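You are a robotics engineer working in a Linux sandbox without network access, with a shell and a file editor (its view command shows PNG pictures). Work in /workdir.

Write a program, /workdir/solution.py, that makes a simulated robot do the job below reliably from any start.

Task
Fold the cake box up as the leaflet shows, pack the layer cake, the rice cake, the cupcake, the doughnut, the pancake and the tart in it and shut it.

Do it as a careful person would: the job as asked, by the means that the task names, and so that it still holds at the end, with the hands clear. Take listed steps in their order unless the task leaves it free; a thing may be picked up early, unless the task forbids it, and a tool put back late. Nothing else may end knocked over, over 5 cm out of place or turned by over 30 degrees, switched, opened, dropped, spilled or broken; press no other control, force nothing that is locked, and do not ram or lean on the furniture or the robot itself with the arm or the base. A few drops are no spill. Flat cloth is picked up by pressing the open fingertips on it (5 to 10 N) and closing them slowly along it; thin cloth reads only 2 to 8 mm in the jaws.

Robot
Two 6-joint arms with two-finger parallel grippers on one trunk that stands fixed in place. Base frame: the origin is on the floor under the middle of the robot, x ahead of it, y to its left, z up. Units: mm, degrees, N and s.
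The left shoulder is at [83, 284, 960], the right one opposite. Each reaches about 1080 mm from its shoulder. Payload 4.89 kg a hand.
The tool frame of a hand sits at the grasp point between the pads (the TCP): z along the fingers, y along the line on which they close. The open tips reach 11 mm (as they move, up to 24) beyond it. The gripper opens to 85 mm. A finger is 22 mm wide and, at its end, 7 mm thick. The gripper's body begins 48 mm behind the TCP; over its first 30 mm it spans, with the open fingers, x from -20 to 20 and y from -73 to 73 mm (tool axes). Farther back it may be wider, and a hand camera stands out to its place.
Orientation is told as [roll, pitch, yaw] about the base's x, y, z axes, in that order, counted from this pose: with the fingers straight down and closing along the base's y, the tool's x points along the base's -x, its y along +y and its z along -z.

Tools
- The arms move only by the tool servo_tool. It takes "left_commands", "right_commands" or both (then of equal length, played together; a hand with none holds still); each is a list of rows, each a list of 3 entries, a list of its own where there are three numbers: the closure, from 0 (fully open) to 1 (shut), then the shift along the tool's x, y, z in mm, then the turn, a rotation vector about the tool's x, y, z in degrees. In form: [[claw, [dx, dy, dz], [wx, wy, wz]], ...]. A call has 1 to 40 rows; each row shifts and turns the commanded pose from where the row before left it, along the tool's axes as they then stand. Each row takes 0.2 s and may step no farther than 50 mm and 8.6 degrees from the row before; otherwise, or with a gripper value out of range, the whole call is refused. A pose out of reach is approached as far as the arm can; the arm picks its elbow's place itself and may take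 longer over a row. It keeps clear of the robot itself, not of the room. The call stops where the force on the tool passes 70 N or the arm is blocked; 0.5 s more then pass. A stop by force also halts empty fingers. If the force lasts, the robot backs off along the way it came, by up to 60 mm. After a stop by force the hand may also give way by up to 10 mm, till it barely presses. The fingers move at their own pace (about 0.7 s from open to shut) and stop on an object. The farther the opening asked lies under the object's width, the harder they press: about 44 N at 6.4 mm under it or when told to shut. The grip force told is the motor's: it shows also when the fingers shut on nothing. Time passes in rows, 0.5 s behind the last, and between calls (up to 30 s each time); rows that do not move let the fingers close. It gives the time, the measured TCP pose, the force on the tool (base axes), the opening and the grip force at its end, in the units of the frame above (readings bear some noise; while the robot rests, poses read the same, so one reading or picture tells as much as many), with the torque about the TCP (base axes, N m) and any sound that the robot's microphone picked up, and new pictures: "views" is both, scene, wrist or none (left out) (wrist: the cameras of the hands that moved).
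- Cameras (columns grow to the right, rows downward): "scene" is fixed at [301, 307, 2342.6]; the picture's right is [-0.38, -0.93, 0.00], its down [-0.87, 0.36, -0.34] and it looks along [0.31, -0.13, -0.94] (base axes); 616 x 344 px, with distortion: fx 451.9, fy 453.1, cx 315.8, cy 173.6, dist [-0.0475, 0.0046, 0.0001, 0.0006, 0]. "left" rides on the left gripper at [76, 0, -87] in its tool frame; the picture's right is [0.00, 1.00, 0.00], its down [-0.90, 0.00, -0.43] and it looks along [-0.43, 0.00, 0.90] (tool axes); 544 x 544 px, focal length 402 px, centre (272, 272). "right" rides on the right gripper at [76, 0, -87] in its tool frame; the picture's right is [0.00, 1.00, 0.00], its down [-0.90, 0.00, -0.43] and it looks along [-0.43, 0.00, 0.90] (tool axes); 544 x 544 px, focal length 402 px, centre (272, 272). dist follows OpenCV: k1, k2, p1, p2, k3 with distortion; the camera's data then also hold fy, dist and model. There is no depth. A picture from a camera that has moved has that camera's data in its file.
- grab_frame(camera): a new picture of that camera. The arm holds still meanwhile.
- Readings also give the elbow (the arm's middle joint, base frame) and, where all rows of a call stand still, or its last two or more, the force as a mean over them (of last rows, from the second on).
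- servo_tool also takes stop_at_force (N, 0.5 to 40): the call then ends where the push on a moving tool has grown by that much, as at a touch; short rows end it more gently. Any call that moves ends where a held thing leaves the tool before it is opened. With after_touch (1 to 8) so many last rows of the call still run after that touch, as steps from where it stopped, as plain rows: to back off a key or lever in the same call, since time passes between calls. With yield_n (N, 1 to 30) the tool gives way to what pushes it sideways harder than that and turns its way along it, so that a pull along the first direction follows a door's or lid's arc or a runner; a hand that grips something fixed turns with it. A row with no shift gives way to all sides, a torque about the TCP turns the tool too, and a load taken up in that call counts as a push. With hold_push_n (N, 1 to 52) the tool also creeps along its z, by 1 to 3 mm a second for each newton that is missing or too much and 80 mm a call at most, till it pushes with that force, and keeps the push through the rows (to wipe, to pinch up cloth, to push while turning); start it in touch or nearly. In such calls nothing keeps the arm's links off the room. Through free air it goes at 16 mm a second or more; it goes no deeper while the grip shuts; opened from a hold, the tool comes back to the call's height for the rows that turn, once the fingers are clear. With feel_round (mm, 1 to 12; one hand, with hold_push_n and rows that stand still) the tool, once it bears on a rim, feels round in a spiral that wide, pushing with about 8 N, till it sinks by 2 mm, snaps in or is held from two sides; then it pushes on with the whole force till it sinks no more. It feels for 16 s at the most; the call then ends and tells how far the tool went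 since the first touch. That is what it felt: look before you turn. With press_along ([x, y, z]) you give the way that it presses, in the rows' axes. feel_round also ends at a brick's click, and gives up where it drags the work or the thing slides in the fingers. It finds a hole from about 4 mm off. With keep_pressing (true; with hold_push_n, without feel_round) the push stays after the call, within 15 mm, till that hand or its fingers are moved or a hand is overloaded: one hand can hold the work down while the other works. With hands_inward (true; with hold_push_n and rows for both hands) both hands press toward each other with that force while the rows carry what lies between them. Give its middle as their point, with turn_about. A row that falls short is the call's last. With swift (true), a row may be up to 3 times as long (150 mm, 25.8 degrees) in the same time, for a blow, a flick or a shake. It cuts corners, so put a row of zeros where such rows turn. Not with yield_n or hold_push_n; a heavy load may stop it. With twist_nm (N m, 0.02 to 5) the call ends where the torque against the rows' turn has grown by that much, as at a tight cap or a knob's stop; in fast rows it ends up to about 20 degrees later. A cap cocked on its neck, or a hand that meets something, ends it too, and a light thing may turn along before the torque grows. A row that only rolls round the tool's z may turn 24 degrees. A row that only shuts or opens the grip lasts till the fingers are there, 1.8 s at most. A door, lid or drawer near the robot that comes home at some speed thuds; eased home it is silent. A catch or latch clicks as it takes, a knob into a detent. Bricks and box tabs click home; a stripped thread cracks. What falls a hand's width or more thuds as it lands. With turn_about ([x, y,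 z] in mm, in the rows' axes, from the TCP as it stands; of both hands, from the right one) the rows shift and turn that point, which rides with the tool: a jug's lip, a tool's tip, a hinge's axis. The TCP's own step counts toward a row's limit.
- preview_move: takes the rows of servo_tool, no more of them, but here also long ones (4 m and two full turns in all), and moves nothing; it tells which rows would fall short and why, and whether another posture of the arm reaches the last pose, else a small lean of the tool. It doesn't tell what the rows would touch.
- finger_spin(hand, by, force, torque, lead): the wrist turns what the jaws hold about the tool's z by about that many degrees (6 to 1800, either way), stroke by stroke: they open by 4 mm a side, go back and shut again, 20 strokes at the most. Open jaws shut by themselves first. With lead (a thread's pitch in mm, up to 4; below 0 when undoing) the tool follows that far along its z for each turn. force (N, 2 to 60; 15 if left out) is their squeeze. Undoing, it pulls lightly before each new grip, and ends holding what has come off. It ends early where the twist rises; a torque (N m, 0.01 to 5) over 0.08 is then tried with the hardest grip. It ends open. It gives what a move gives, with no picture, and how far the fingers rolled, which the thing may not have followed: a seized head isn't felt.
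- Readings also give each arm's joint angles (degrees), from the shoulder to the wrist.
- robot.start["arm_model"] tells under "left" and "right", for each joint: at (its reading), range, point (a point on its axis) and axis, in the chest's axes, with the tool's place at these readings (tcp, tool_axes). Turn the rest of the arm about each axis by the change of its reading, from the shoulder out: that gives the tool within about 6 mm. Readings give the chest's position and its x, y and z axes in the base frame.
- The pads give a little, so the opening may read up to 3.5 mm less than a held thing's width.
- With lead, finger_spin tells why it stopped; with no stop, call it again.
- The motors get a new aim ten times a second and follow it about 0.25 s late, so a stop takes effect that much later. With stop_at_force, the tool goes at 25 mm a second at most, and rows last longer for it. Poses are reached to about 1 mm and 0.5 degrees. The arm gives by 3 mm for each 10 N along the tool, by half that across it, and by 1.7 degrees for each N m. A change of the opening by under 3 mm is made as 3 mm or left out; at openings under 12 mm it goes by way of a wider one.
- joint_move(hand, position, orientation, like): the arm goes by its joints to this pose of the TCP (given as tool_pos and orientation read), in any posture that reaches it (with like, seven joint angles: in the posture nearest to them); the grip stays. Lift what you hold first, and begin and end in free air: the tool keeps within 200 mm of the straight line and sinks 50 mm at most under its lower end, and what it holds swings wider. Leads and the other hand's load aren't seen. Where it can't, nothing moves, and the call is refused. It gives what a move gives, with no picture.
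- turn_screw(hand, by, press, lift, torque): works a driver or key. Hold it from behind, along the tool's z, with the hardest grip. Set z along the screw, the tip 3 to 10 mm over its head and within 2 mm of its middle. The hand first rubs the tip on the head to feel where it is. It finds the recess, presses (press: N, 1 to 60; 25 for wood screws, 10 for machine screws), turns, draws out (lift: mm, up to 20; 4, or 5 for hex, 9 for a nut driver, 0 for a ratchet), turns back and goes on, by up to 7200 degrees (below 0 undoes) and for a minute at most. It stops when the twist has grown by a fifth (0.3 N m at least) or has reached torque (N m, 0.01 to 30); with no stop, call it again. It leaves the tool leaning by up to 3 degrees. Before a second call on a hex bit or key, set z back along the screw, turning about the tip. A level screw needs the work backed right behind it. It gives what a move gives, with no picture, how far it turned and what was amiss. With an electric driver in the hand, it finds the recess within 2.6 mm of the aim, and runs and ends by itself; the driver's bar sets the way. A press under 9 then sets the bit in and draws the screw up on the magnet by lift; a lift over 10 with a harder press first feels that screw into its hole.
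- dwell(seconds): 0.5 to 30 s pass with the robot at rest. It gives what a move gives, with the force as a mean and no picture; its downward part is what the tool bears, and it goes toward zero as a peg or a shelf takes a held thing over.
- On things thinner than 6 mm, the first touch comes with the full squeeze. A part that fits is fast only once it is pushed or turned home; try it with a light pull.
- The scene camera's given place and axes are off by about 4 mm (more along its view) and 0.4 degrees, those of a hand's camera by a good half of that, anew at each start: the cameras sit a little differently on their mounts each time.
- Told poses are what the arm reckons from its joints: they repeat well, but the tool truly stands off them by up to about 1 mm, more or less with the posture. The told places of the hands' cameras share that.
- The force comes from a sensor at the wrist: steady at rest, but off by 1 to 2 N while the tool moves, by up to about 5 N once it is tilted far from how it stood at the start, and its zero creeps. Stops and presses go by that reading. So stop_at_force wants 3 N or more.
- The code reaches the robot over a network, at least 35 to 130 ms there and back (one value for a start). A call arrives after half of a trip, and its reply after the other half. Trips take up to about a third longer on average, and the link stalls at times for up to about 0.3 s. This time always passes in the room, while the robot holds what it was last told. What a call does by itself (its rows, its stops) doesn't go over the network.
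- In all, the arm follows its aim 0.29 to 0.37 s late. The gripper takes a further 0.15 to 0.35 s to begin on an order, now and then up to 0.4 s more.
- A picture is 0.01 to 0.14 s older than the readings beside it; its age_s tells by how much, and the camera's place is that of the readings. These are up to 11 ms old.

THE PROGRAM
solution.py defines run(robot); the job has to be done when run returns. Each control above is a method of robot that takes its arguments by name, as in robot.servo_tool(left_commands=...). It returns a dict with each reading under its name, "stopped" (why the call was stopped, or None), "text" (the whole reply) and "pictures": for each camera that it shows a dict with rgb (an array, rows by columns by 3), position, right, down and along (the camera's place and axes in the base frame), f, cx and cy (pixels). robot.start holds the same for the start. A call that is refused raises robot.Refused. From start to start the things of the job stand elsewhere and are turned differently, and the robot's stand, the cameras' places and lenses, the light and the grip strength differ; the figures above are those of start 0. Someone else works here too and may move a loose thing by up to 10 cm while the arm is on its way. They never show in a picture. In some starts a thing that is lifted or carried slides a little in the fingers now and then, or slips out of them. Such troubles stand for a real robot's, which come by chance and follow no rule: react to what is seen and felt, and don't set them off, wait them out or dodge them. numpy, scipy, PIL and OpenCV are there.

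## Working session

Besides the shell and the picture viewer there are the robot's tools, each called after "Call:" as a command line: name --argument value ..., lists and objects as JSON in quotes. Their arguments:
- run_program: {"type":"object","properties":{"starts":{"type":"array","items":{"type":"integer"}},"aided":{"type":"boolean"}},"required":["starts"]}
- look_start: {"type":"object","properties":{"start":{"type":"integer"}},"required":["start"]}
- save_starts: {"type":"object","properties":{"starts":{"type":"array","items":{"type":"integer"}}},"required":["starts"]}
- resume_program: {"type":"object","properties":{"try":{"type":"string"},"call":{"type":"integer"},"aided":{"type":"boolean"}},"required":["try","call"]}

Start 0 reads:
clock: 0.0
left_tool_pos: [601.7, 375.4, 1030.8]
left_orientation: [0.0, 0.0, 0.0]
left_wrist_force: [0.0, 0.0, 0.0]
left_moment: [0.0, 0.0, 0.0]
left_opening: 85.3
left_gripper_force: 0.1
left_joint angles: [-9.6, 6.8, 0.0, 99.3, 106.1, 90.1, -9.5]
left_elbow: [110.9, 421.1, 1381.9]
right_tool_pos: [421.2, -574.5, 1097.7]
right_orientation: [0.0, 0.0, 0.0]
right_wrist_force: [0.0, 0.0, 0.0]
right_moment: [0.0, 0.0, 0.0]
right_opening: 85.3
right_gripper_force: 0.0
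right_joint angles: [-43.1, -16.7, 0.0, 110.7, 94.1, 90.0, -43.1]
right_elbow: [-24.1, -332.1, 1367.0]
chest position: [0.1, -0.2, 960.1]
chest axes: [[1.0, 0.0, 0.0], [0.0, 1.0, 0.0], [0.0, 0.0, 1.0]]
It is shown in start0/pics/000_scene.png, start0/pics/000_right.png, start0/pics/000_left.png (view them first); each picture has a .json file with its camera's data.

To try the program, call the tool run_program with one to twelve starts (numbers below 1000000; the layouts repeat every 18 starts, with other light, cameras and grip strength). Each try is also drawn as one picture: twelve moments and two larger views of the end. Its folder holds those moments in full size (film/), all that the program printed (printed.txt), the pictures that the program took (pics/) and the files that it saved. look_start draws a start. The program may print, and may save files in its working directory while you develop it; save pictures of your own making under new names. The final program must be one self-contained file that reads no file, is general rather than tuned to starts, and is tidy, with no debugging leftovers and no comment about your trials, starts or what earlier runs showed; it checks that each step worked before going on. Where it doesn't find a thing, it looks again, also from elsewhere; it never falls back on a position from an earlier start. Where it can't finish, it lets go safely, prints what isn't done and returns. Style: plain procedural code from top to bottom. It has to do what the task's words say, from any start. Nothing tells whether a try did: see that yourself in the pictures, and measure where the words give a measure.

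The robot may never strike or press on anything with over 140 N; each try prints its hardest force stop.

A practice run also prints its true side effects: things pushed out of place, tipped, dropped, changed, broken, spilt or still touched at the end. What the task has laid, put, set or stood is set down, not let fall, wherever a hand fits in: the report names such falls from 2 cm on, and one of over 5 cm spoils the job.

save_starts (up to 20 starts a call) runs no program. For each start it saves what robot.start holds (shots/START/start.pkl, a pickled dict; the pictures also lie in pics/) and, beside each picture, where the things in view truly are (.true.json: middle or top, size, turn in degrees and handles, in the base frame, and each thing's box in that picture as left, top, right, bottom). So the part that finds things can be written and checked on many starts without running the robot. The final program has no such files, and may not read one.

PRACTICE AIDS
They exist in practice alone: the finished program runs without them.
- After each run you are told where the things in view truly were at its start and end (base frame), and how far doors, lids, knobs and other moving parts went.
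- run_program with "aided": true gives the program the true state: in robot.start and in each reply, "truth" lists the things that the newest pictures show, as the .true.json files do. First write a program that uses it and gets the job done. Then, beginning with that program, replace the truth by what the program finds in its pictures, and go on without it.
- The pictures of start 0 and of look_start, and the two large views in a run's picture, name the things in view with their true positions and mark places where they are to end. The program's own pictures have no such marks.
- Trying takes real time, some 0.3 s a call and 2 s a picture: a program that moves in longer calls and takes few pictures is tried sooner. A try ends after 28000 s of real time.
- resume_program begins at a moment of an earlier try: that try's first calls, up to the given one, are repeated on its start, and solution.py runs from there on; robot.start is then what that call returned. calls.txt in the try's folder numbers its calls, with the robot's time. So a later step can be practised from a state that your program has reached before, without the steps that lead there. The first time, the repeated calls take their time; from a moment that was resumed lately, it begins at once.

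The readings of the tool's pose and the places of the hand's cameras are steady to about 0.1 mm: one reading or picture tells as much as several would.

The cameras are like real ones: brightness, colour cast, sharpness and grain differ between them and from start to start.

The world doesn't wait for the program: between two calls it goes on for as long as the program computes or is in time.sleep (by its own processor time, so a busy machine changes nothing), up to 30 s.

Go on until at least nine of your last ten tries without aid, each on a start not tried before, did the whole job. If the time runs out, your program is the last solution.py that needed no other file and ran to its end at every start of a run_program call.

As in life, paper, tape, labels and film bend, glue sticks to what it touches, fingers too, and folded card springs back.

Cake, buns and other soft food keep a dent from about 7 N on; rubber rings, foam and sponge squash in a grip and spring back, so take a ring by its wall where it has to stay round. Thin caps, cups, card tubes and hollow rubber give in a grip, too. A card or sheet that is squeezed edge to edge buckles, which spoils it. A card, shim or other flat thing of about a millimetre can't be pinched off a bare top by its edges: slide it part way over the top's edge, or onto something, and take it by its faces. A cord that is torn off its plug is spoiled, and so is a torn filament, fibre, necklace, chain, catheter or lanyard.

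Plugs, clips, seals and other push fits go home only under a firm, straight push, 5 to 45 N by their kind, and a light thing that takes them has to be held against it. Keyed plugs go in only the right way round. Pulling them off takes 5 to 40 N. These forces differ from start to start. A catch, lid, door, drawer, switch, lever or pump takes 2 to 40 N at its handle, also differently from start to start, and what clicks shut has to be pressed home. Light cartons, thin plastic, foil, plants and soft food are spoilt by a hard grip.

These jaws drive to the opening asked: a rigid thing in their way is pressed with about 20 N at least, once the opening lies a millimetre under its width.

```bash
cd /workdir; ls -laR . | head -50; cat start0/pics/*.json; nproc; free -g; python3 -V
```

```text
.:
total 16
drwxr-xr-x  4 agent agent 4096 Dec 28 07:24 .
drwxr-xr-x 22 root  root  4096 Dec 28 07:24 ..
drwxr-xr-x  2 agent agent 4096 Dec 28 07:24 pics
drwxr-xr-x  3 agent agent 4096 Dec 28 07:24 start0

./pics:
total 8
drwxr-xr-x 2 agent agent 4096 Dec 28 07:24 .
drwxr-xr-x 4 agent agent 4096 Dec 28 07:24 ..

./start0:
total 12
drwxr-xr-x 3 agent agent 4096 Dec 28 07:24 .
drwxr-xr-x 4 agent agent 4096 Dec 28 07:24 ..
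drwxr-xr-x 2 agent agent 4096 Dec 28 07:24 pics

./start0/pics:
total 988
drwxr-xr-x 2 agent agent   4096 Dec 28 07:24 .
drwxr-xr-x 3 agent agent   4096 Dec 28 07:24 ..
-rw-r--r-- 1 agent agent    194 Jan  1  1970 000_left.json
-rw-r--r-- 1 agent agent 395765 Jan  1  1970 000_left.png
-rw-r--r-- 1 agent agent    196 Jan  1  1970 000_right.json
-rw-r--r-- 1 agent agent 289369 Jan  1  1970 000_right.png
-rw-r--r-- 1 agent agent    273 Jan  1  1970 000_scene.json
-rw-r--r-- 1 agent agent 299120 Jan  1  1970 000_scene.png
{"position": [525.3, 375.7, 1118.1], "right": [-0.0013, 1.0, -0.0005], "down": [0.9022, 0.0014, 0.4313], "along": [0.4313, 0.0002, -0.9022], "f": 401.7, "cx": 272.0, "cy": 272.0, "age_s": 0.108}{"position": [345.9, -573.9, 1185.0], "right": [-0.0002, 1.0, -0.0017], "down": [0.9018, 0.0008, 0.4322], "along": [0.4322, -0.0015, -0.9018], "f": 401.7, "cx": 272.0, "cy": 272.0, "age_s": 0.129}{"position": [301.0, 307.0, 2342.6], "right": [-0.378, -0.9258, 0.0], "down": [-0.8709, 0.3556, -0.3392], "along": [0.314, -0.1282, -0.9407], "f": 451.9, "cx": 315.8, "cy": 173.6, "fy": 453.1, "dist": [-0.0475, 0.0046, 0.0001, 0.0006, 0], "model": "radial", "age_s": 0.116}2
               total        used        free      shared  buff/cache   available
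Mem:               3           0           3           0           0           3
Swap:              0           0           0
Python 3.13.15
```

View /workdir/start0/pics/000_scene.png

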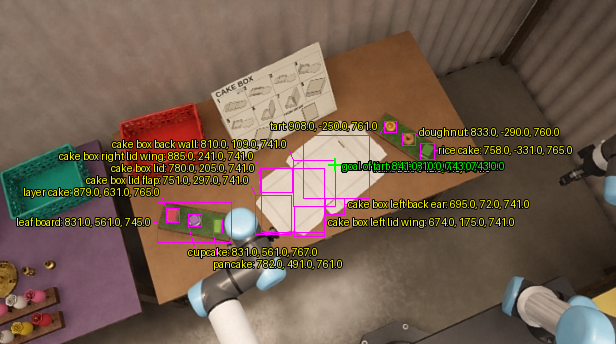

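View /workdir/start0/pics/000_right.png

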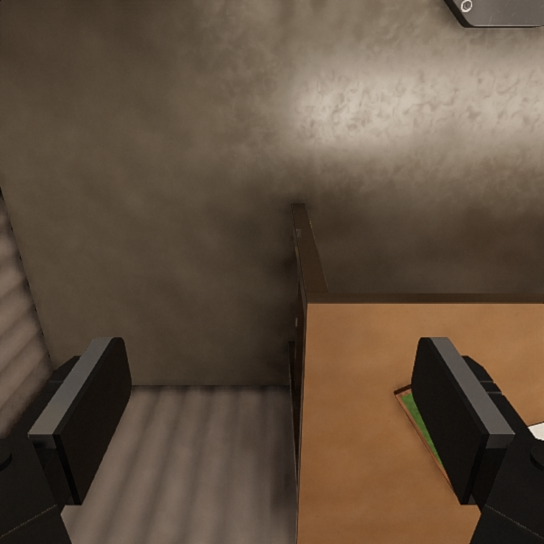

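View /workdir/start0/pics/000_left.png

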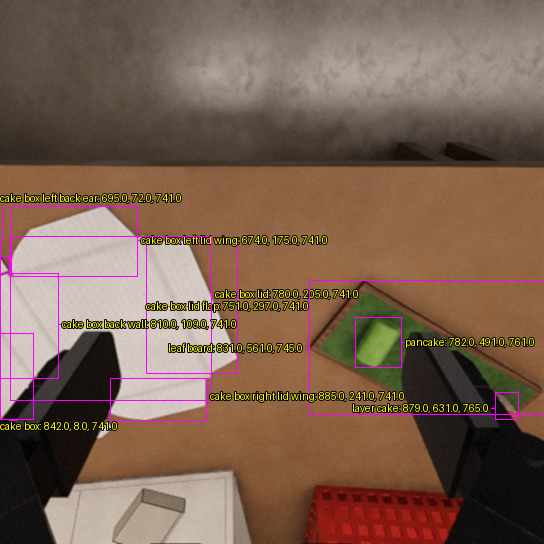

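Call:
save_starts --starts '[0,1,2,3,4,5,6,7,8,9,10,11,12,13,14,15,16,17]'

```text
shots/0: start.pkl, pics/000_scene.true.json, pics/000_right.true.json, pics/000_left.true.json
shots/1: start.pkl, pics/000_scene.true.json, pics/000_right.true.json, pics/000_left.true.json
shots/2: start.pkl, pics/000_scene.true.json, pics/000_right.true.json, pics/000_left.true.json
shots/3: start.pkl, pics/000_scene.true.json, pics/000_right.true.json, pics/000_left.true.json
shots/4: start.pkl, pics/000_scene.true.json, pics/000_right.true.json, pics/000_left.true.json
shots/5: start.pkl, pics/000_scene.true.json, pics/000_right.true.json, pics/000_left.true.json
shots/6: start.pkl, pics/000_scene.true.json, pics/000_right.true.json, pics/000_left.true.json
shots/7: start.pkl, pics/000_scene.true.json, pics/000_right.true.json, pics/000_left.true.json
shots/8: start.pkl, pics/000_scene.true.json, pics/000_right.true.json, pics/000_left.true.json
shots/9: start.pkl, pics/000_scene.true.json, pics/000_right.true.json, pics/000_left.true.json
shots/10: start.pkl, pics/000_scene.true.json, pics/000_right.true.json, pics/000_left.true.json
shots/11: start.pkl, pics/000_scene.true.json, pics/000_right.true.json, pics/000_left.true.json
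shots/12: start.pkl, pics/000_scene.true.json, pics/000_right.true.json, pics/000_left.true.json
shots/13: start.pkl, pics/000_scene.true.json, pics/000_right.true.json, pics/000_left.true.json
shots/14: start.pkl, pics/000_scene.true.json, pics/000_right.true.json, pics/000_left.true.json
shots/15: start.pkl, pics/000_scene.true.json, pics/000_right.true.json, pics/000_left.true.json
shots/16: start.pkl, pics/000_scene.true.json, pics/000_right.true.json, pics/000_left.true.json
shots/17: start.pkl, pics/000_scene.true.json, pics/000_right.true.json, pics/000_left.true.json
```

Call:
look_start --start 1

```text
clock: 0.0
left_tool_pos: [607.9, 320.4, 976.1]
left_orientation: [0.0, 0.0, 0.1]
left_wrist_force: [0.0, 0.0, 0.0]
left_moment: [0.0, 0.0, 0.0]
left_opening: 85.3
left_gripper_force: 0.0
left_joint angles: [-3.6, 11.1, 0.0, 102.8, 113.9, 90.0, -3.5]
left_elbow: [142.0, 418.1, 1376.9]
right_tool_pos: [574.6, -203.8, 1079.4]
right_orientation: [0.0, 0.0, 0.0]
right_wrist_force: [0.0, 0.0, 0.0]
right_moment: [0.0, 0.0, 0.0]
right_opening: 85.3
right_gripper_force: 0.0
right_joint angles: [8.9, 7.4, 0.0, 91.4, 98.8, 90.0, 8.9]
right_elbow: [113.0, -405.1, 1381.0]
chest position: [-0.1, 0.1, 959.8]
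chest axes: [[1.0, 0.0, 0.0], [0.0, 1.0, 0.0], [0.0, 0.0, 1.0]]
pictures: runs/002_start1/pics/000_scene.png, runs/002_start1/pics/000_right.png, runs/002_start1/pics/000_left.png
```

```bash
cd /workdir; cat shots/0/pics/000_scene.true.json | python3 -m json.tool --compact; echo; python3 -c "
import pickle
d=pickle.load(open('shots/0/start.pkl','rb'))
for k,v in d.items():
    if k=='pictures':
        for c,p in v.items(): print(c,{a:(b if a!='rgb' else b.shape) for a,b in p.items()})
    else: print(k,v)
"
python3 -c "
from PIL import Image
W=Image.new('RGB',(616*3,344*6))
for i in range(18):
    W.paste(Image.open(f'shots/{i}/pics/000_scene.png'),((i%3)*616,(i//3)*344))
W.save('/tmp/all.png')
"; pip list 2>/dev/null
```

```text
{"time_s":0.0,"things":[{"name":"cake box","centre":[842.0,8.0,741.0],"size":[193.0,163.0,3.0],"yaw":17.0,"tilt":0,"foot_top_z":[740.0,743.0],"box":[303,135,369,198]},{"name":"layer cake","centre":[879.0,631.0,765.0],"size":[44.0,34.0,31.0],"yaw":155.0,"tilt":0,"foot_top_z":[750.0,781.0],"box":[166,208,179,222]},{"name":"cake box inside","top":[841.0,10.0,743.0],"size":[166.0,126.0],"yaw":17.0},{"name":"rice cake","centre":[758.0,-331.0,765.0],"size":[44.0,34.0,31.0],"yaw":-52.0,"tilt":0,"foot_top_z":[750.0,781.0],"box":[420,143,434,159]},{"name":"cupcake","centre":[831.0,561.0,767.0],"size":[43.0,43.0,35.0],"yaw":143.0,"tilt":0,"foot_top_z":[750.0,785.0],"box":[188,214,201,226]},{"name":"doughnut","centre":[833.0,-290.0,760.0],"size":[48.0,46.0,20.0],"yaw":-64.0,"tilt":0,"foot_top_z":[750.0,770.0],"box":[402,133,415,145]},{"name":"pancake","centre":[782.0,491.0,761.0],"size":[52.0,30.0,23.0],"yaw":158.0,"tilt":0,"foot_top_z":[750.0,773.0],"box":[213,219,222,233]},{"name":"tart","centre":[908.0,-250.0,761.0],"size":[44.0,44.0,22.0],"yaw":-49.0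,"tilt":0,"foot_top_z":[750.0,771.0],"box":[384,121,396,132]},{"name":"cake box lid flap","centre":[751.0,297.0,741.0],"handles":[[748.0,308.0,741.0]],"moves":"turns","axis":[0.95,0.3,0.0],"pivot":[757.0,278.0,741.0],"now":0.0,"shut_open":[90.0,0.0],"box":[255,195,291,234]},{"name":"cake box left lid wing","centre":[674.0,175.0,741.0],"handles":[[658.0,181.0,741.0]],"moves":"turns","axis":[-0.3,0.95,0.0],"pivot":[692.0,178.0,741.0],"now":0.0,"shut_open":[90.0,0.0],"box":[294,206,324,236]},{"name":"cake box lid","centre":[780.0,205.0,741.0],"moves":"turns","axis":[0.95,0.3,0.0],"pivot":[803.0,132.0,741.0],"now":0.0,"shut_open":[90.0,0.0],"box":[261,168,324,232]},{"name":"leaf board","centre":[831.0,561.0,745.0],"size":[100.0,270.0,10.0],"yaw":148.0,"tilt":0,"foot_top_z":[740.0,750.0],"box":[157,202,231,242]},{"name":"cake box right lid wing","centre":[885.0,241.0,741.0],"handles":[[894.0,255.0,741.0]],"moves":"turns","axis":[0.3,-0.95,0.0],"pivot":[868.0,233.0,741.0],"now":0.0,"shut_open":[90.0,0.0],"box":[260,168,292,192]},{"name":"cake box left back ear","centre":[695.0,72.0,741.0],"handles":[[698.0,95.0,741.0]],"moves":"turns","axis":[0.95,0.3,0.0],"pivot":[703.0,46.0,741.0],"now":0.0,"shut_open":[90.0,0.0],"box":[325,198,344,214]},{"name":"cake box back wall","centre":[810.0,109.0,741.0],"moves":"turns","axis":[0.95,0.3,0.0],"pivot":[817.0,86.0,741.0],"now":-0.0,"shut_open":[90.0,0.0],"box":[293,160,335,206]}]}

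stopped None
text clock: 0.0
left_tool_pos: [601.7, 375.4, 1030.8]
left_orientation: [0.0, 0.0, 0.0]
left_wrist_force: [0.0, 0.0, 0.0]
left_moment: [0.0, 0.0, 0.0]
left_opening: 85.3
left_gripper_force: 0.1
left_joint angles: [-9.6, 6.8, 0.0, 99.3, 106.1, 90.1, -9.5]
left_elbow: [110.9, 421.1, 1381.9]
right_tool_pos: [421.2, -574.5, 1097.7]
right_orientation: [0.0, 0.0, 0.0]
right_wrist_force: [0.0, 0.0, 0.0]
right_moment: [0.0, 0.0, 0.0]
right_opening: 85.3
right_gripper_force: 0.0
right_joint angles: [-43.1, -16.7, 0.0, 110.7, 94.1, 90.0, -43.1]
right_elbow: [-24.1, -332.1, 1367.0]
chest position: [0.1, -0.2, 960.1]
chest axes: [[1.0, 0.0, 0.0], [0.0, 1.0, 0.0], [0.0, 0.0, 1.0]]
clock 0.0
left_tool_pos [601.7, 375.4, 1030.8]
left_orientation [0.0, 0.0, 0.0]
left_wrist_force [0.0, 0.0, 0.0]
left_moment [0.0, 0.0, 0.0]
left_opening 85.3
left_gripper_force 0.1
left_joint angles [-9.6, 6.8, 0.0, 99.3, 106.1, 90.1, -9.5]
left_elbow [110.9, 421.1, 1381.9]
right_tool_pos [421.2, -574.5, 1097.7]
right_orientation [0.0, 0.0, 0.0]
right_wrist_force [0.0, 0.0, 0.0]
right_moment [0.0, 0.0, 0.0]
right_opening 85.3
right_gripper_force 0.0
right_joint angles [-43.1, -16.7, 0.0, 110.7, 94.1, 90.0, -43.1]
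right_elbow [-24.1, -332.1, 1367.0]
chest position [0.1, -0.2, 960.1]
chest axes [[1.0, 0.0, 0.0], [0.0, 1.0, 0.0], [0.0, 0.0, 1.0]]
scene {'position': array([ 301. ,  307. , 2342.6]), 'right': array([-0.378 , -0.9258,  0.    ]), 'down': array([-0.8709,  0.3556, -0.3392]), 'along': array([ 0.314 , -0.1282, -0.9407]), 'f': 451.9, 'cx': 315.8, 'cy': 173.6, 'fy': 453.1, 'dist': array([-0.0475,  0.0046,  0.0001,  0.0006,  0.    ]), 'model': 'radial', 'age_s': 0.116, 'rgb': (344, 616, 3)}
right {'position': array([ 345.9, -573.9, 1185. ]), 'right': array([-2.0e-04,  1.0e+00, -1.7e-03]), 'down': array([9.018e-01, 8.000e-04, 4.322e-01]), 'along': array([ 0.4322, -0.0015, -0.9018]), 'f': 401.7, 'cx': 272.0, 'cy': 272.0, 'age_s': 0.129, 'rgb': (544, 544, 3)}
left {'position': array([ 525.3,  375.7, 1118.1]), 'right': array([-1.3e-03,  1.0e+00, -5.0e-04]), 'down': array([0.9022, 0.0014, 0.4313]), 'along': array([ 4.313e-01,  2.000e-04, -9.022e-01]), 'f': 401.7, 'cx': 272.0, 'cy': 272.0, 'age_s': 0.108, 'rgb': (544, 544, 3)}
arm_model {'left': {'at': [-9.56, 6.81, 0.0, 99.35, 106.13, 90.05, -9.51], 'range': [[-170.0, 170.0], [-95.0, 112.0], [0.0, 0.0], [2.0, 164.0], [-66.0, 273.0], [-170.0, 170.0], [-175.0, 175.0]], 'point': [[60.0, 420.0, 0.0], [82.9, 283.9, 0.0], [82.9, 283.9, 0.0], [110.8, 421.5, 422.0], [482.1, 484.0, 312.9], [503.2, 358.7, 312.9], [601.8, 375.4, 212.9]], 'axis': [[0.0, 0.0, -1.0], [-0.166, 0.9861, 0.0], [0.0, 0.0, 0.0], [-0.166, 0.9861, 0.0], [0.166, -0.9861, 0.0], [0.9861, 0.166, -0.0004], [0.0006, -0.0008, 1.0]], 'slides': [False, False, False, False, False, False, False], 'tcp': [601.7, 375.5, 70.8], 'tool_axes': [[-1.0, -0.0007, 0.0006], [-0.0007, 1.0, 0.0008], [-0.0006, 0.0008, -1.0]]}, 'right': {'at': [-43.08, -16.69, 0.0, 110.71, 94.05, 90.02, -43.08],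 'range': [[-170.0, 170.0], [-95.0, 112.0], [0.0, 0.0], [2.0, 164.0], [-66.0, 273.0], [-170.0, 170.0], [-175.0, 175.0]], 'point': [[60.0, -420.0, 0.0], [154.3, -319.2, 0.0], [154.3, -319.2, 0.0], [-24.4, -331.5, 407.1], [261.2, -598.6, 379.6], [348.0, -505.8, 379.6], [421.1, -574.2, 279.7]], 'axis': [[0.0, 0.0, 1.0], [0.683, 0.7304, 0.0], [0.0, 0.0, 0.0], [0.683, 0.7304, 0.0], [-0.683, -0.7304, 0.0], [-0.7304, 0.683, -0.0006], [0.0003, -0.0007, -1.0]], 'slides': [False, False, False, False, False, False, False], 'tcp': [421.1, -574.3, 137.7], 'tool_axes': [[-1.0, -0.0001, -0.0003], [-0.0001, 1.0, -0.0007], [0.0003, -0.0007, -1.0]]}}
```

View /tmp/all.png

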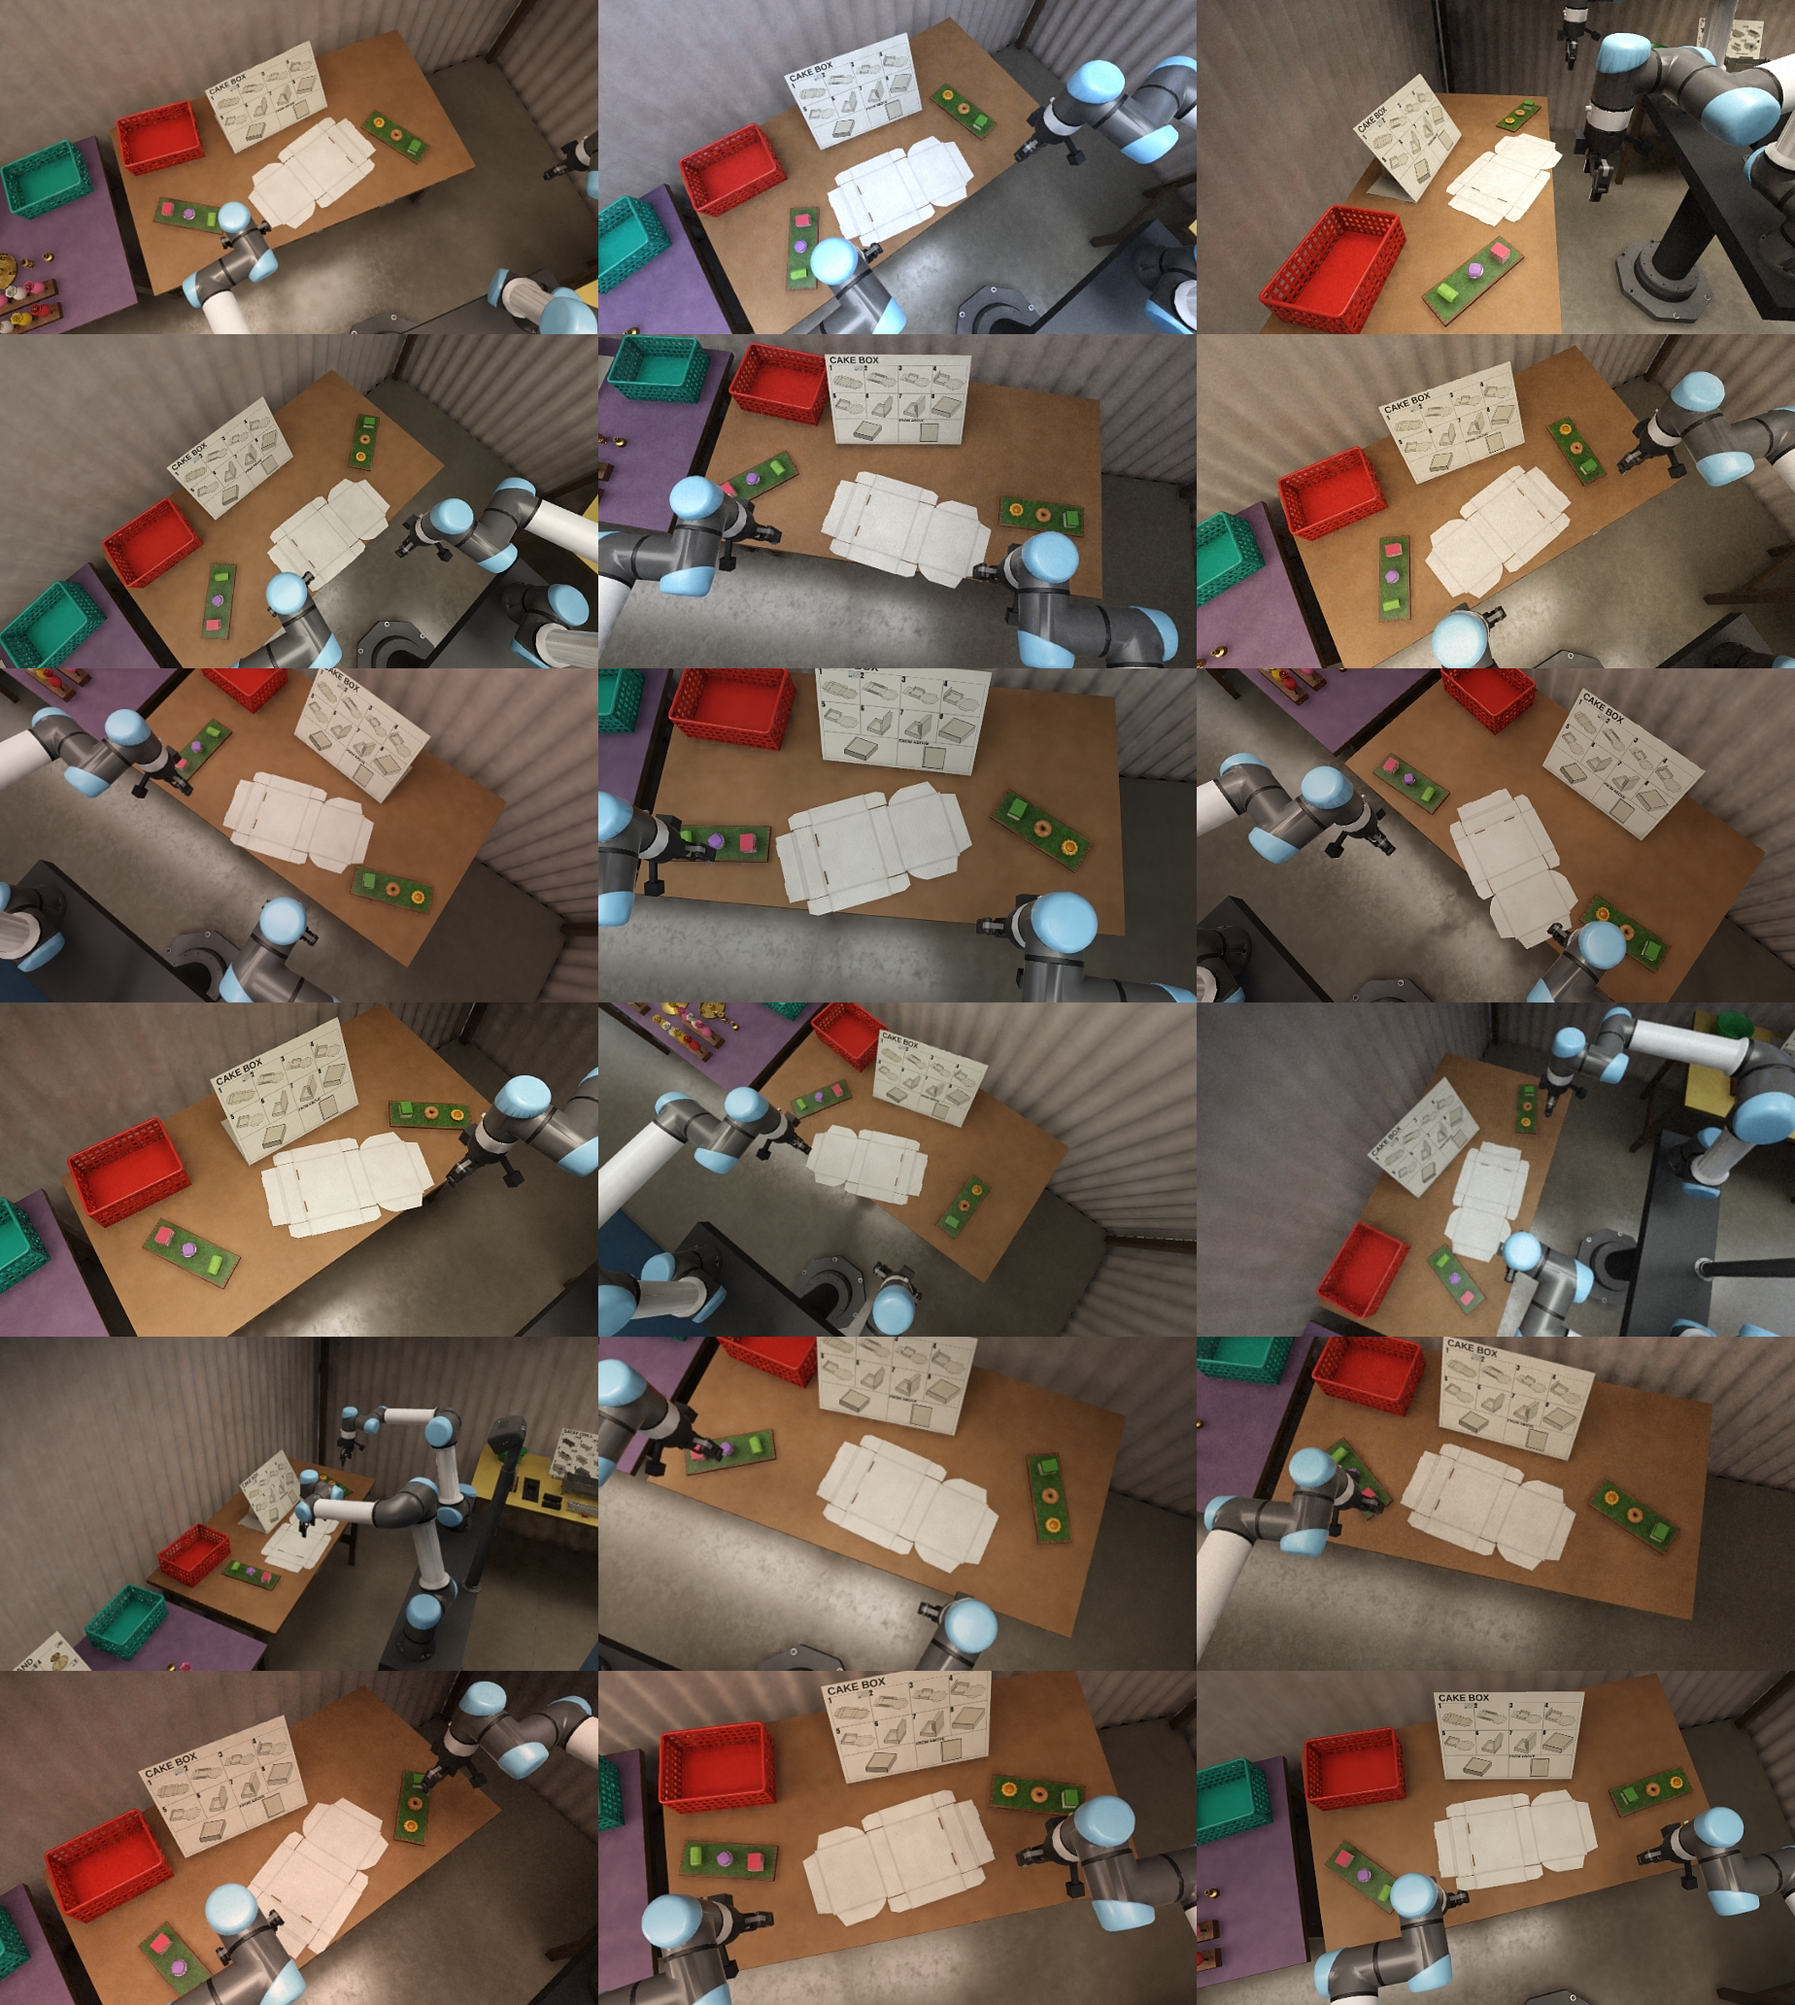

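```bash
cd /workdir; python3 -c "
import json,pickle
for i in range(18):
    T={}
    for c in ['scene','left','right']:
        for t in json.load(open(f'shots/{i}/pics/000_{c}.true.json'))['things']:
            T[t['name']+('' if t['name']!='leaf board' else str(t['centre'][1]>0))]=t
    d=pickle.load(open(f'shots/{i}/start.pkl','rb'))
    print('==',i,d['left_tool_pos'],d['right_tool_pos'],d['left_orientation'],d['right_orientation'],d['pictures']['scene']['position'],d['chest position'])
    for n in ['cake box','cake box inside','layer cake','cupcake','pancake','rice cake','doughnut','tart']:
        t=T.get(n)
        if t: print('   ',n,t.get('centre',t.get('top')),t['size'],t['yaw'])
    print('   ',[n for n in T if n not in ['cake box','cake box inside','layer cake','cupcake','pancake','rice cake','doughnut','tart']])
"

```

```text
== 0 [601.7, 375.4, 1030.8] [421.2, -574.5, 1097.7] [0.0, 0.0, 0.0] [0.0, 0.0, 0.0] [ 301.   307.  2342.6] [0.1, -0.2, 960.1]
    cake box [842.0, 8.0, 741.0] [193.0, 163.0, 3.0] 17.0
    cake box inside [841.0, 10.0, 743.0] [166.0, 126.0] 17.0
    layer cake [879.0, 631.0, 765.0] [44.0, 34.0, 31.0] 155.0
    cupcake [831.0, 561.0, 767.0] [43.0, 43.0, 35.0] 143.0
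    pancake [782.0, 491.0, 761.0] [52.0, 30.0, 23.0] 158.0
    rice cake [758.0, -331.0, 765.0] [44.0, 34.0, 31.0] -52.0
    doughnut [833.0, -290.0, 760.0] [48.0, 46.0, 20.0] -64.0
    tart [908.0, -250.0, 761.0] [44.0, 44.0, 22.0] -49.0
    ['cake box lid flap', 'cake box left lid wing', 'cake box lid', 'leaf boardTrue', 'cake box right lid wing', 'cake box left back ear', 'cake box back wall']
== 1 [607.9, 320.4, 976.1] [574.6, -203.8, 1079.4] [0.0, 0.0, 0.1] [0.0, 0.0, 0.0] [ 515.3  239.4 1772.1] [-0.1, 0.1, 959.8]
    cake box [784.0, 136.0, 741.0] [193.0, 163.0, 3.0] 169.0
    cake box inside [783.0, 134.0, 743.0] [166.0, 126.0] 169.0
    layer cake [862.0, 413.0, 765.0] [44.0, 34.0, 31.0] 65.0
    cupcake [792.0, 461.0, 767.0] [43.0, 43.0, 35.0] 53.0
    pancake [722.0, 510.0, 761.0] [52.0, 30.0, 23.0] 68.0
    rice cake [798.0, -318.0, 765.0] [44.0, 34.0, 31.0] -73.0
    doughnut [882.0, -307.0, 760.0] [48.0, 46.0, 20.0] -85.0
    tart [967.0, -296.0, 761.0] [44.0, 44.0, 22.0] -70.0
    ['cake box right front ear', 'cake box right side', 'cake box inner wall', 'cake box wall top', 'cake box front wall', 'leaf boardTrue', 'cake box right back ear', 'cake box lid flap']
== 2 [608.9, 412.3, 1023.4] [609.0, -210.2, 1056.2] [0.0, 0.0, 0.1] [0.0, -0.1, -0.1] [ 761.   914.9 1453.7] [0.1, 0.2, 960.1]
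    cake box [838.0, 115.0, 741.0] [193.0, 163.0, 3.0] 154.0
    cake box inside [837.0, 114.0, 743.0] [166.0, 126.0] 154.0
    layer cake [810.0, 428.0, 765.0] [44.0, 34.0, 31.0] -34.0
    cupcake [868.0, 490.0, 767.0] [43.0, 43.0, 35.0] -46.0
    pancake [927.0, 552.0, 761.0] [52.0, 30.0, 23.0] -31.0
    rice cake [746.0, -427.0, 765.0] [44.0, 34.0, 31.0] -20.0
    doughnut [788.0, -353.0, 760.0] [48.0, 46.0, 20.0] -32.0
    tart [829.0, -278.0, 761.0] [44.0, 44.0, 22.0] -17.0
    ['cake box lid flap', 'cake box right front ear', 'cake box right lid wing', 'cake box lid', 'leaf boardFalse', 'leaf boardTrue', 'cake box right side', 'cake box left lid wing']
== 3 [645.8, 152.5, 1051.8] [518.9, -211.2, 1019.9] [0.0, 0.0, 0.0] [0.1, 0.1, 0.1] [ 609.7  130.4 1909.2] [0.1, 0.0, 960.1]
    cake box [738.0, -48.0, 741.0] [193.0, 163.0, 3.0] 176.0
    cake box inside [738.0, -50.0, 743.0] [166.0, 126.0] 176.0
    layer cake [772.0, 440.0, 765.0] [44.0, 34.0, 31.0] -129.0
    cupcake [828.0, 376.0, 767.0] [43.0, 43.0, 35.0] -141.0
    pancake [885.0, 312.0, 761.0] [52.0, 30.0, 23.0] -126.0
    rice cake [963.0, -575.0, 765.0] [44.0, 34.0, 31.0] 41.0
    doughnut [918.0, -502.0, 760.0] [48.0, 46.0, 20.0] 29.0
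    tart [874.0, -430.0, 761.0] [44.0, 44.0, 22.0] 44.0
    ['cake box right lid wing', 'cake box right back ear', 'cake box right front ear', 'cake box inner wall', 'cake box wall top', 'cake box front wall', 'cake box right side', 'cake box lid']
== 4 [579.7, 325.2, 1030.1] [560.5, -247.6, 1073.3] [0.0, 0.0, 0.0] [0.0, 0.0, 0.0] [ 424.2  -46.8 1912.6] [0.1, -0.2, 960.0]
    cake box [738.0, 53.0, 741.0] [193.0, 163.0, 3.0] 171.0
    cake box inside [737.0, 51.0, 743.0] [166.0, 126.0] 171.0
    layer cake [756.0, 562.0, 765.0] [44.0, 34.0, 31.0] -133.0
    cupcake [807.0, 494.0, 767.0] [43.0, 43.0, 35.0] -145.0
    pancake [858.0, 426.0, 761.0] [52.0, 30.0, 23.0] -130.0
    rice cake [827.0, -518.0, 765.0] [44.0, 34.0, 31.0] 7.0
    doughnut [831.0, -433.0, 760.0] [48.0, 46.0, 20.0] -5.0
    tart [834.0, -348.0, 761.0] [44.0, 44.0, 22.0] 10.0
    ['cake box right front ear', 'cake box right lid wing', 'cake box lid flap', 'cake box inner wall', 'cake box wall top', 'cake box lid', 'cake box front wall', 'cake box right side']
== 5 [543.3, 137.8, 1033.4] [679.3, -411.0, 1061.3] [-0.1, 0.0, 0.2] [-0.1, 0.0, 0.0] [ 548.4   57.8 1797.9] [0.0, -0.0, 959.9]
    cake box [788.0, -121.0, 741.0] [193.0, 163.0, 3.0] 10.0
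    cake box inside [788.0, -119.0, 743.0] [166.0, 126.0] 10.0
    layer cake [885.0, 280.0, 765.0] [44.0, 34.0, 31.0] 73.0
    cupcake [809.0, 318.0, 767.0] [43.0, 43.0, 35.0] 61.0
    pancake [733.0, 357.0, 761.0] [52.0, 30.0, 23.0] 76.0
    rice cake [805.0, -437.0, 765.0] [44.0, 34.0, 31.0] -86.0
    doughnut [890.0, -446.0, 760.0] [48.0, 46.0, 20.0] -98.0
    tart [975.0, -455.0, 761.0] [44.0, 44.0, 22.0] -83.0
    ['cake box left lid wing', 'cake box lid flap', 'cake box left back ear', 'cake box left front ear', 'cake box lid', 'cake box inner wall', 'cake box wall top', 'leaf boardFalse']
== 6 [610.9, 229.6, 1014.2] [497.6, -256.9, 1040.5] [0.0, 0.0, 0.0] [0.0, 0.1, 0.0] [ 506.3 -293.  1893.2] [0.0, 0.0, 960.2]
    cake box [767.0, 5.0, 741.0] [193.0, 163.0, 3.0] -161.0
    cake box inside [767.0, 3.0, 743.0] [166.0, 126.0] -161.0
    layer cake [711.0, 414.0, 765.0] [44.0, 34.0, 31.0] -85.0
    cupcake [796.0, 407.0, 767.0] [43.0, 43.0, 35.0] -97.0
    pancake [881.0, 401.0, 761.0] [52.0, 30.0, 23.0] -82.0
    rice cake [755.0, -373.0, 765.0] [44.0, 34.0, 31.0] -153.0
    doughnut [781.0, -455.0, 760.0] [48.0, 46.0, 20.0] -165.0
    tart [807.0, -536.0, 761.0] [44.0, 44.0, 22.0] -150.0
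    ['cake box inner wall', 'cake box wall top', 'cake box right front ear', 'cake box front wall', 'cake box left front ear', 'leaf boardTrue', 'cake box right back ear', 'cake box right lid wing']
== 7 [668.2, 349.9, 1004.5] [570.2, -311.8, 1053.4] [0.0, 0.0, 0.0] [0.0, 0.0, 0.0] [ 521.2 -117.4 1886.1] [0.1, 0.0, 959.9]
    cake box [763.0, 57.0, 741.0] [193.0, 163.0, 3.0] -159.0
    cake box inside [764.0, 56.0, 743.0] [166.0, 126.0] -159.0
    layer cake [757.0, 322.0, 765.0] [44.0, 34.0, 31.0] 11.0
    cupcake [755.0, 407.0, 767.0] [43.0, 43.0, 35.0] -1.0
    pancake [752.0, 493.0, 761.0] [52.0, 30.0, 23.0] 14.0
    rice cake [911.0, -385.0, 765.0] [44.0, 34.0, 31.0] 157.0
    doughnut [864.0, -457.0, 760.0] [48.0, 46.0, 20.0] 145.0
    tart [818.0, -528.0, 761.0] [44.0, 44.0, 22.0] 160.0
    ['leaf boardTrue', 'cake box inner wall', 'cake box wall top', 'cake box front wall', 'cake box left front ear', 'cake box right front ear', 'cake box right lid wing', 'cake box right back ear']
== 8 [582.3, 231.2, 1031.9] [698.8, -297.8, 984.8] [0.0, 0.0, 0.0] [0.1, 0.0, -0.1] [ 560.6 -192.6 1899.2] [-0.0, -0.2, 960.0]
    cake box [846.0, 41.0, 741.0] [193.0, 163.0, 3.0] 156.0
    cake box inside [846.0, 39.0, 743.0] [166.0, 126.0] 156.0
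    layer cake [799.0, 515.0, 765.0] [44.0, 34.0, 31.0] -168.0
    cupcake [803.0, 430.0, 767.0] [43.0, 43.0, 35.0] -180.0
    pancake [807.0, 345.0, 761.0] [52.0, 30.0, 23.0] -165.0
    rice cake [879.0, -502.0, 765.0] [44.0, 34.0, 31.0] 12.0
    doughnut [876.0, -417.0, 760.0] [48.0, 46.0, 20.0] 0.0
    tart [873.0, -332.0, 761.0] [44.0, 44.0, 22.0] 15.0
    ['cake box lid flap', 'cake box lid', 'cake box left lid wing', 'cake box right lid wing', 'leaf boardFalse', 'cake box right front ear', 'cake box right side', 'cake box back wall']
== 9 [386.8, 618.5, 1039.4] [532.0, -175.7, 1069.5] [0.0, 0.0, 0.0] [-0.1, 0.0, 0.0] [ 397.7  369.4 1925.7] [-0.1, -0.1, 960.0]
    cake box [801.0, 7.0, 741.0] [193.0, 163.0, 3.0] 158.0
    cake box inside [800.0, 5.0, 743.0] [166.0, 126.0] 158.0
    layer cake [928.0, 481.0, 765.0] [44.0, 34.0, 31.0] 126.0
    cupcake [851.0, 443.0, 767.0] [43.0, 43.0, 35.0] 114.0
    pancake [775.0, 405.0, 761.0] [52.0, 30.0, 23.0] 129.0
    rice cake [860.0, -359.0, 765.0] [44.0, 34.0, 31.0] 149.0
    doughnut [804.0, -424.0, 760.0] [48.0, 46.0, 20.0] 137.0
    tart [748.0, -488.0, 761.0] [44.0, 44.0, 22.0] 152.0
    ['cake box right lid wing', 'cake box right back ear', 'cake box lid flap', 'cake box lid', 'cake box back wall', 'cake box right side', 'cake box left lid wing']
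== 10 [661.5, 297.6, 1067.4] [523.2, -202.6, 1072.4] [0.0, -0.1, 0.0] [0.1, 0.0, -0.1] [ 666.5 -119.5 1870.3] [-0.1, 0.2, 960.0]
    cake box [794.0, 93.0, 741.0] [193.0, 163.0, 3.0] 23.0
    cake box inside [794.0, 95.0, 743.0] [166.0, 126.0] 23.0
    layer cake [949.0, 456.0, 765.0] [44.0, 34.0, 31.0] 67.0
    cupcake [878.0, 502.0, 767.0] [43.0, 43.0, 35.0] 55.0
    pancake [806.0, 548.0, 761.0] [52.0, 30.0, 23.0] 70.0
    rice cake [774.0, -281.0, 765.0] [44.0, 34.0, 31.0] -84.0
    doughnut [859.0, -287.0, 760.0] [48.0, 46.0, 20.0] -96.0
    tart [943.0, -293.0, 761.0] [44.0, 44.0, 22.0] -81.0
    ['cake box lid', 'cake box lid flap', 'cake box left lid wing', 'cake box back wall', 'cake box right lid wing', 'cake box left back ear', 'cake box right back ear', 'cake box left side']
== 11 [629.9, 201.9, 1045.8] [672.9, -316.7, 1081.3] [0.0, 0.0, 0.0] [0.0, -0.1, 0.0] [ 651.7  253.2 1911.7] [-0.1, 0.0, 960.0]
    cake box [819.0, -74.0, 741.0] [193.0, 163.0, 3.0] 5.0
    cake box inside [819.0, -72.0, 743.0] [166.0, 126.0] 5.0
    layer cake [748.0, 389.0, 765.0] [44.0, 34.0, 31.0] -114.0
    cupcake [819.0, 342.0, 767.0] [43.0, 43.0, 35.0] -126.0
    pancake [889.0, 294.0, 761.0] [52.0, 30.0, 23.0] -111.0
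    rice cake [804.0, -566.0, 765.0] [44.0, 34.0, 31.0] 22.0
    doughnut [786.0, -483.0, 760.0] [48.0, 46.0, 20.0] 10.0
    tart [768.0, -400.0, 761.0] [44.0, 44.0, 22.0] 25.0
    ['cake box left lid wing', 'cake box lid flap', 'cake box lid', 'cake box left back ear', 'cake box left front ear', 'leaf boardTrue', 'cake box inner wall', 'cake box wall top']
== 12 [643.9, 164.5, 980.3] [686.1, -399.3, 1028.0] [0.0, -0.1, 0.0] [-0.1, 0.0, 0.0] [  -9.5 1539.1 2235.4] [0.1, 0.1, 960.1]
    cake box [768.0, 37.0, 741.0] [193.0, 163.0, 3.0] -179.0
    cake box inside [769.0, 36.0, 743.0] [166.0, 126.0] -179.0
    layer cake [779.0, 330.0, 765.0] [44.0, 34.0, 31.0] -80.0
    cupcake [864.0, 330.0, 767.0] [43.0, 43.0, 35.0] -92.0
    pancake [950.0, 330.0, 761.0] [52.0, 30.0, 23.0] -77.0
    rice cake [744.0, -498.0, 765.0] [44.0, 34.0, 31.0] -107.0
    doughnut [820.0, -536.0, 760.0] [48.0, 46.0, 20.0] -119.0
    tart [897.0, -573.0, 761.0] [44.0, 44.0, 22.0] -104.0
    ['cake box right front ear', 'cake box wall top', 'cake box front wall', 'cake box inner wall', 'cake box right side', 'cake box lid flap', 'cake box right back ear', 'cake box left front ear']
== 13 [680.0, 256.9, 1057.7] [534.4, -379.5, 979.4] [0.0, 0.0, 0.0] [0.0, 0.1, 0.1] [ 521.8 -276.7 1890.5] [-0.0, -0.1, 960.0]
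    cake box [810.0, -118.0, 741.0] [193.0, 163.0, 3.0] 175.0
    cake box inside [810.0, -119.0, 743.0] [166.0, 126.0] 175.0
    layer cake [727.0, 442.0, 765.0] [44.0, 34.0, 31.0] -142.0
    cupcake [768.0, 367.0, 767.0] [43.0, 43.0, 35.0] -154.0
    pancake [808.0, 292.0, 761.0] [52.0, 30.0, 23.0] -139.0
    rice cake [1038.0, -536.0, 765.0] [44.0, 34.0, 31.0] 120.0
    doughnut [959.0, -566.0, 760.0] [48.0, 46.0, 20.0] 108.0
    tart [879.0, -596.0, 761.0] [44.0, 44.0, 22.0] 123.0
    ['cake box right lid wing', 'cake box right back ear', 'leaf boardTrue', 'cake box lid flap', 'cake box lid', 'cake box back wall', 'cake box right side', 'cake box right front ear']
== 14 [674.9, 350.8, 985.9] [421.0, -578.9, 1110.2] [0.0, 0.0, -0.1] [0.0, 0.0, 0.0] [ 473.3  -49.  2021. ] [-0.0, 0.1, 960.0]
    cake box [818.0, 131.0, 741.0] [193.0, 163.0, 3.0] 170.0
    cake box inside [818.0, 129.0, 743.0] [166.0, 126.0] 170.0
    layer cake [751.0, 419.0, 765.0] [44.0, 34.0, 31.0] -31.0
    cupcake [807.0, 483.0, 767.0] [43.0, 43.0, 35.0] -43.0
    pancake [862.0, 548.0, 761.0] [52.0, 30.0, 23.0] -28.0
    rice cake [829.0, -448.0, 765.0] [44.0, 34.0, 31.0] -17.0
    doughnut [867.0, -372.0, 760.0] [48.0, 46.0, 20.0] -29.0
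    tart [905.0, -295.0, 761.0] [44.0, 44.0, 22.0] -14.0
    ['cake box right front ear', 'cake box inner wall', 'leaf boardTrue', 'cake box wall top', 'cake box front wall', 'cake box right side', 'cake box right back ear', 'cake box left front ear']
== 15 [675.4, 254.5, 987.1] [728.0, -350.6, 1000.4] [0.0, 0.0, 0.0] [-0.2, 0.0, 0.0] [ 487.8  254.6 1815. ] [0.1, -0.2, 960.0]
    cake box [772.0, 45.0, 741.0] [193.0, 163.0, 3.0] -161.0
    cake box inside [773.0, 44.0, 743.0] [166.0, 126.0] -161.0
    layer cake [873.0, 461.0, 765.0] [44.0, 34.0, 31.0] 106.0
    cupcake [788.0, 451.0, 767.0] [43.0, 43.0, 35.0] 94.0
    pancake [703.0, 442.0, 761.0] [52.0, 30.0, 23.0] 109.0
    rice cake [837.0, -469.0, 765.0] [44.0, 34.0, 31.0] 47.0
    doughnut [785.0, -401.0, 760.0] [48.0, 46.0, 20.0] 35.0
    tart [733.0, -334.0, 761.0] [44.0, 44.0, 22.0] 50.0
    ['cake box inner wall', 'cake box wall top', 'leaf boardFalse', 'cake box front wall', 'cake box right front ear', 'cake box right lid wing', 'cake box left front ear', 'cake box lid flap']
== 16 [681.6, 369.5, 1025.7] [697.0, -270.8, 1032.0] [0.0, -0.1, 0.1] [0.0, 0.0, 0.0] [ 588.1   45.9 1911.2] [0.0, 0.0, 959.8]
    cake box [822.0, -41.0, 741.0] [193.0, 163.0, 3.0] 7.0
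    cake box inside [822.0, -39.0, 743.0] [166.0, 126.0] 7.0
    layer cake [873.0, 411.0, 765.0] [44.0, 34.0, 31.0] -8.0
    cupcake [899.0, 492.0, 767.0] [43.0, 43.0, 35.0] -20.0
    pancake [925.0, 573.0, 761.0] [52.0, 30.0, 23.0] -5.0
    rice cake [876.0, -476.0, 765.0] [44.0, 34.0, 31.0] -12.0
    doughnut [907.0, -397.0, 760.0] [48.0, 46.0, 20.0] -24.0
    tart [938.0, -318.0, 761.0] [44.0, 44.0, 22.0] -9.0
    ['cake box left front ear', 'cake box lid flap', 'cake box inner wall', 'cake box wall top', 'cake box front wall', 'cake box left lid wing', 'cake box left side', 'cake box lid']
== 17 [641.7, 264.9, 1015.9] [630.5, -293.7, 995.0] [0.0, 0.0, 0.0] [0.0, 0.0, 0.1] [ 543.4  134.2 1946.8] [0.2, 0.1, 960.0]
    cake box [831.0, 92.0, 741.0] [193.0, 163.0, 3.0] 176.0
    cake box inside [831.0, 90.0, 743.0] [166.0, 126.0] 176.0
    layer cake [880.0, 560.0, 765.0] [44.0, 34.0, 31.0] 138.0
    cupcake [813.0, 508.0, 767.0] [43.0, 43.0, 35.0] 126.0
    pancake [746.0, 455.0, 761.0] [52.0, 30.0, 23.0] 141.0
    rice cake [865.0, -367.0, 765.0] [44.0, 34.0, 31.0] -167.0
    doughnut [869.0, -452.0, 760.0] [48.0, 46.0, 20.0] -179.0
    tart [874.0, -537.0, 761.0] [44.0, 44.0, 22.0] -164.0
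    ['cake box right front ear', 'cake box lid flap', 'cake box right lid wing', 'cake box right side', 'cake box inner wall', 'cake box wall top', 'cake box front wall', 'cake box lid']
```

```bash
cd /workdir; mkdir -p dev; cat > dev/base.py <<'EOF'
import numpy as np, cv2
from scipy.spatial.transform import Rotation as Rot

R0 = np.diag([-1.0, 1.0, -1.0])
ST = {}

def rot_of(rpy):
    return Rot.from_euler('xyz', rpy, degrees=True).as_matrix() @ R0

def rpy_of(R):
    return Rot.from_matrix(R @ R0).as_euler('xyz', degrees=True)

def note(r):
    for h in ('left', 'right'):
        if h + '_tool_pos' in r:
            ST[h] = (np.array(r[h + '_tool_pos'], float), rot_of(r[h + '_orientation']))
    return r

def rows_to(p0, Ra, p1, Rb, claw, step=45, turn=8):
    rv = Rot.from_matrix(Ra.T @ Rb).as_rotvec(degrees=True)
    n = max(1, int(np.ceil(np.linalg.norm(p1 - p0) / step)), int(np.ceil(np.linalg.norm(rv) / turn)))
    rows = []
    R = Ra
    for i in range(n):
        rows.append([claw, (R.T @ (p1 - p0) / n).tolist(), (rv / n).tolist()])
        R = R @ Rot.from_rotvec(rv / n, degrees=True).as_matrix()
    return rows

def go(robot, h, p, R, claw=0, views='none', **kw):
    rows = rows_to(*ST[h], np.array(p, float), R, claw)
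    r = note(robot.servo_tool(**{h + '_commands': rows}, views=views, **kw))
    return r
EOF
cat dev/base.py > solution.py; cat >> solution.py <<'EOF'

import pickle
def run(robot):
    note(robot.start)
    print(robot.start['truth'])
    out = []
    def shot(h, p, rpy):
        r = go(robot, h, p, rot_of(rpy), views='wrist')
        print(r['text'])
        out.append(r)
    shot('left', [850, 100, 1100], [0, -25, 0])
    shot('left', [950, 130, 1010], [0, -30, 0])
    shot('left', [950, 30, 1010], [0, -30, 0])
    shot('left', [950, -70, 1010], [0, -30, 0])
    shot('left', [950, 130, 910], [0, -30, 0])
    shot('left', [950, 30, 910], [0, -30, 0])
    shot('left', [950, -70, 910], [0, -30, 0])
    shot('left', [850, 100, 1100], [0, 0, 0])
    shot('left', [900, 100, 1150], [0, 10, 0])
    shot('left', [880, 0, 950], [0, 15, 0])
    shot('left', [880, -100, 950], [0, 15, 0])
    shot('left', [800, 200, 950], [0, 15, 0])
    pickle.dump(out, open('shots0.pkl', 'wb'))
EOF
```

```text
(no output)
```

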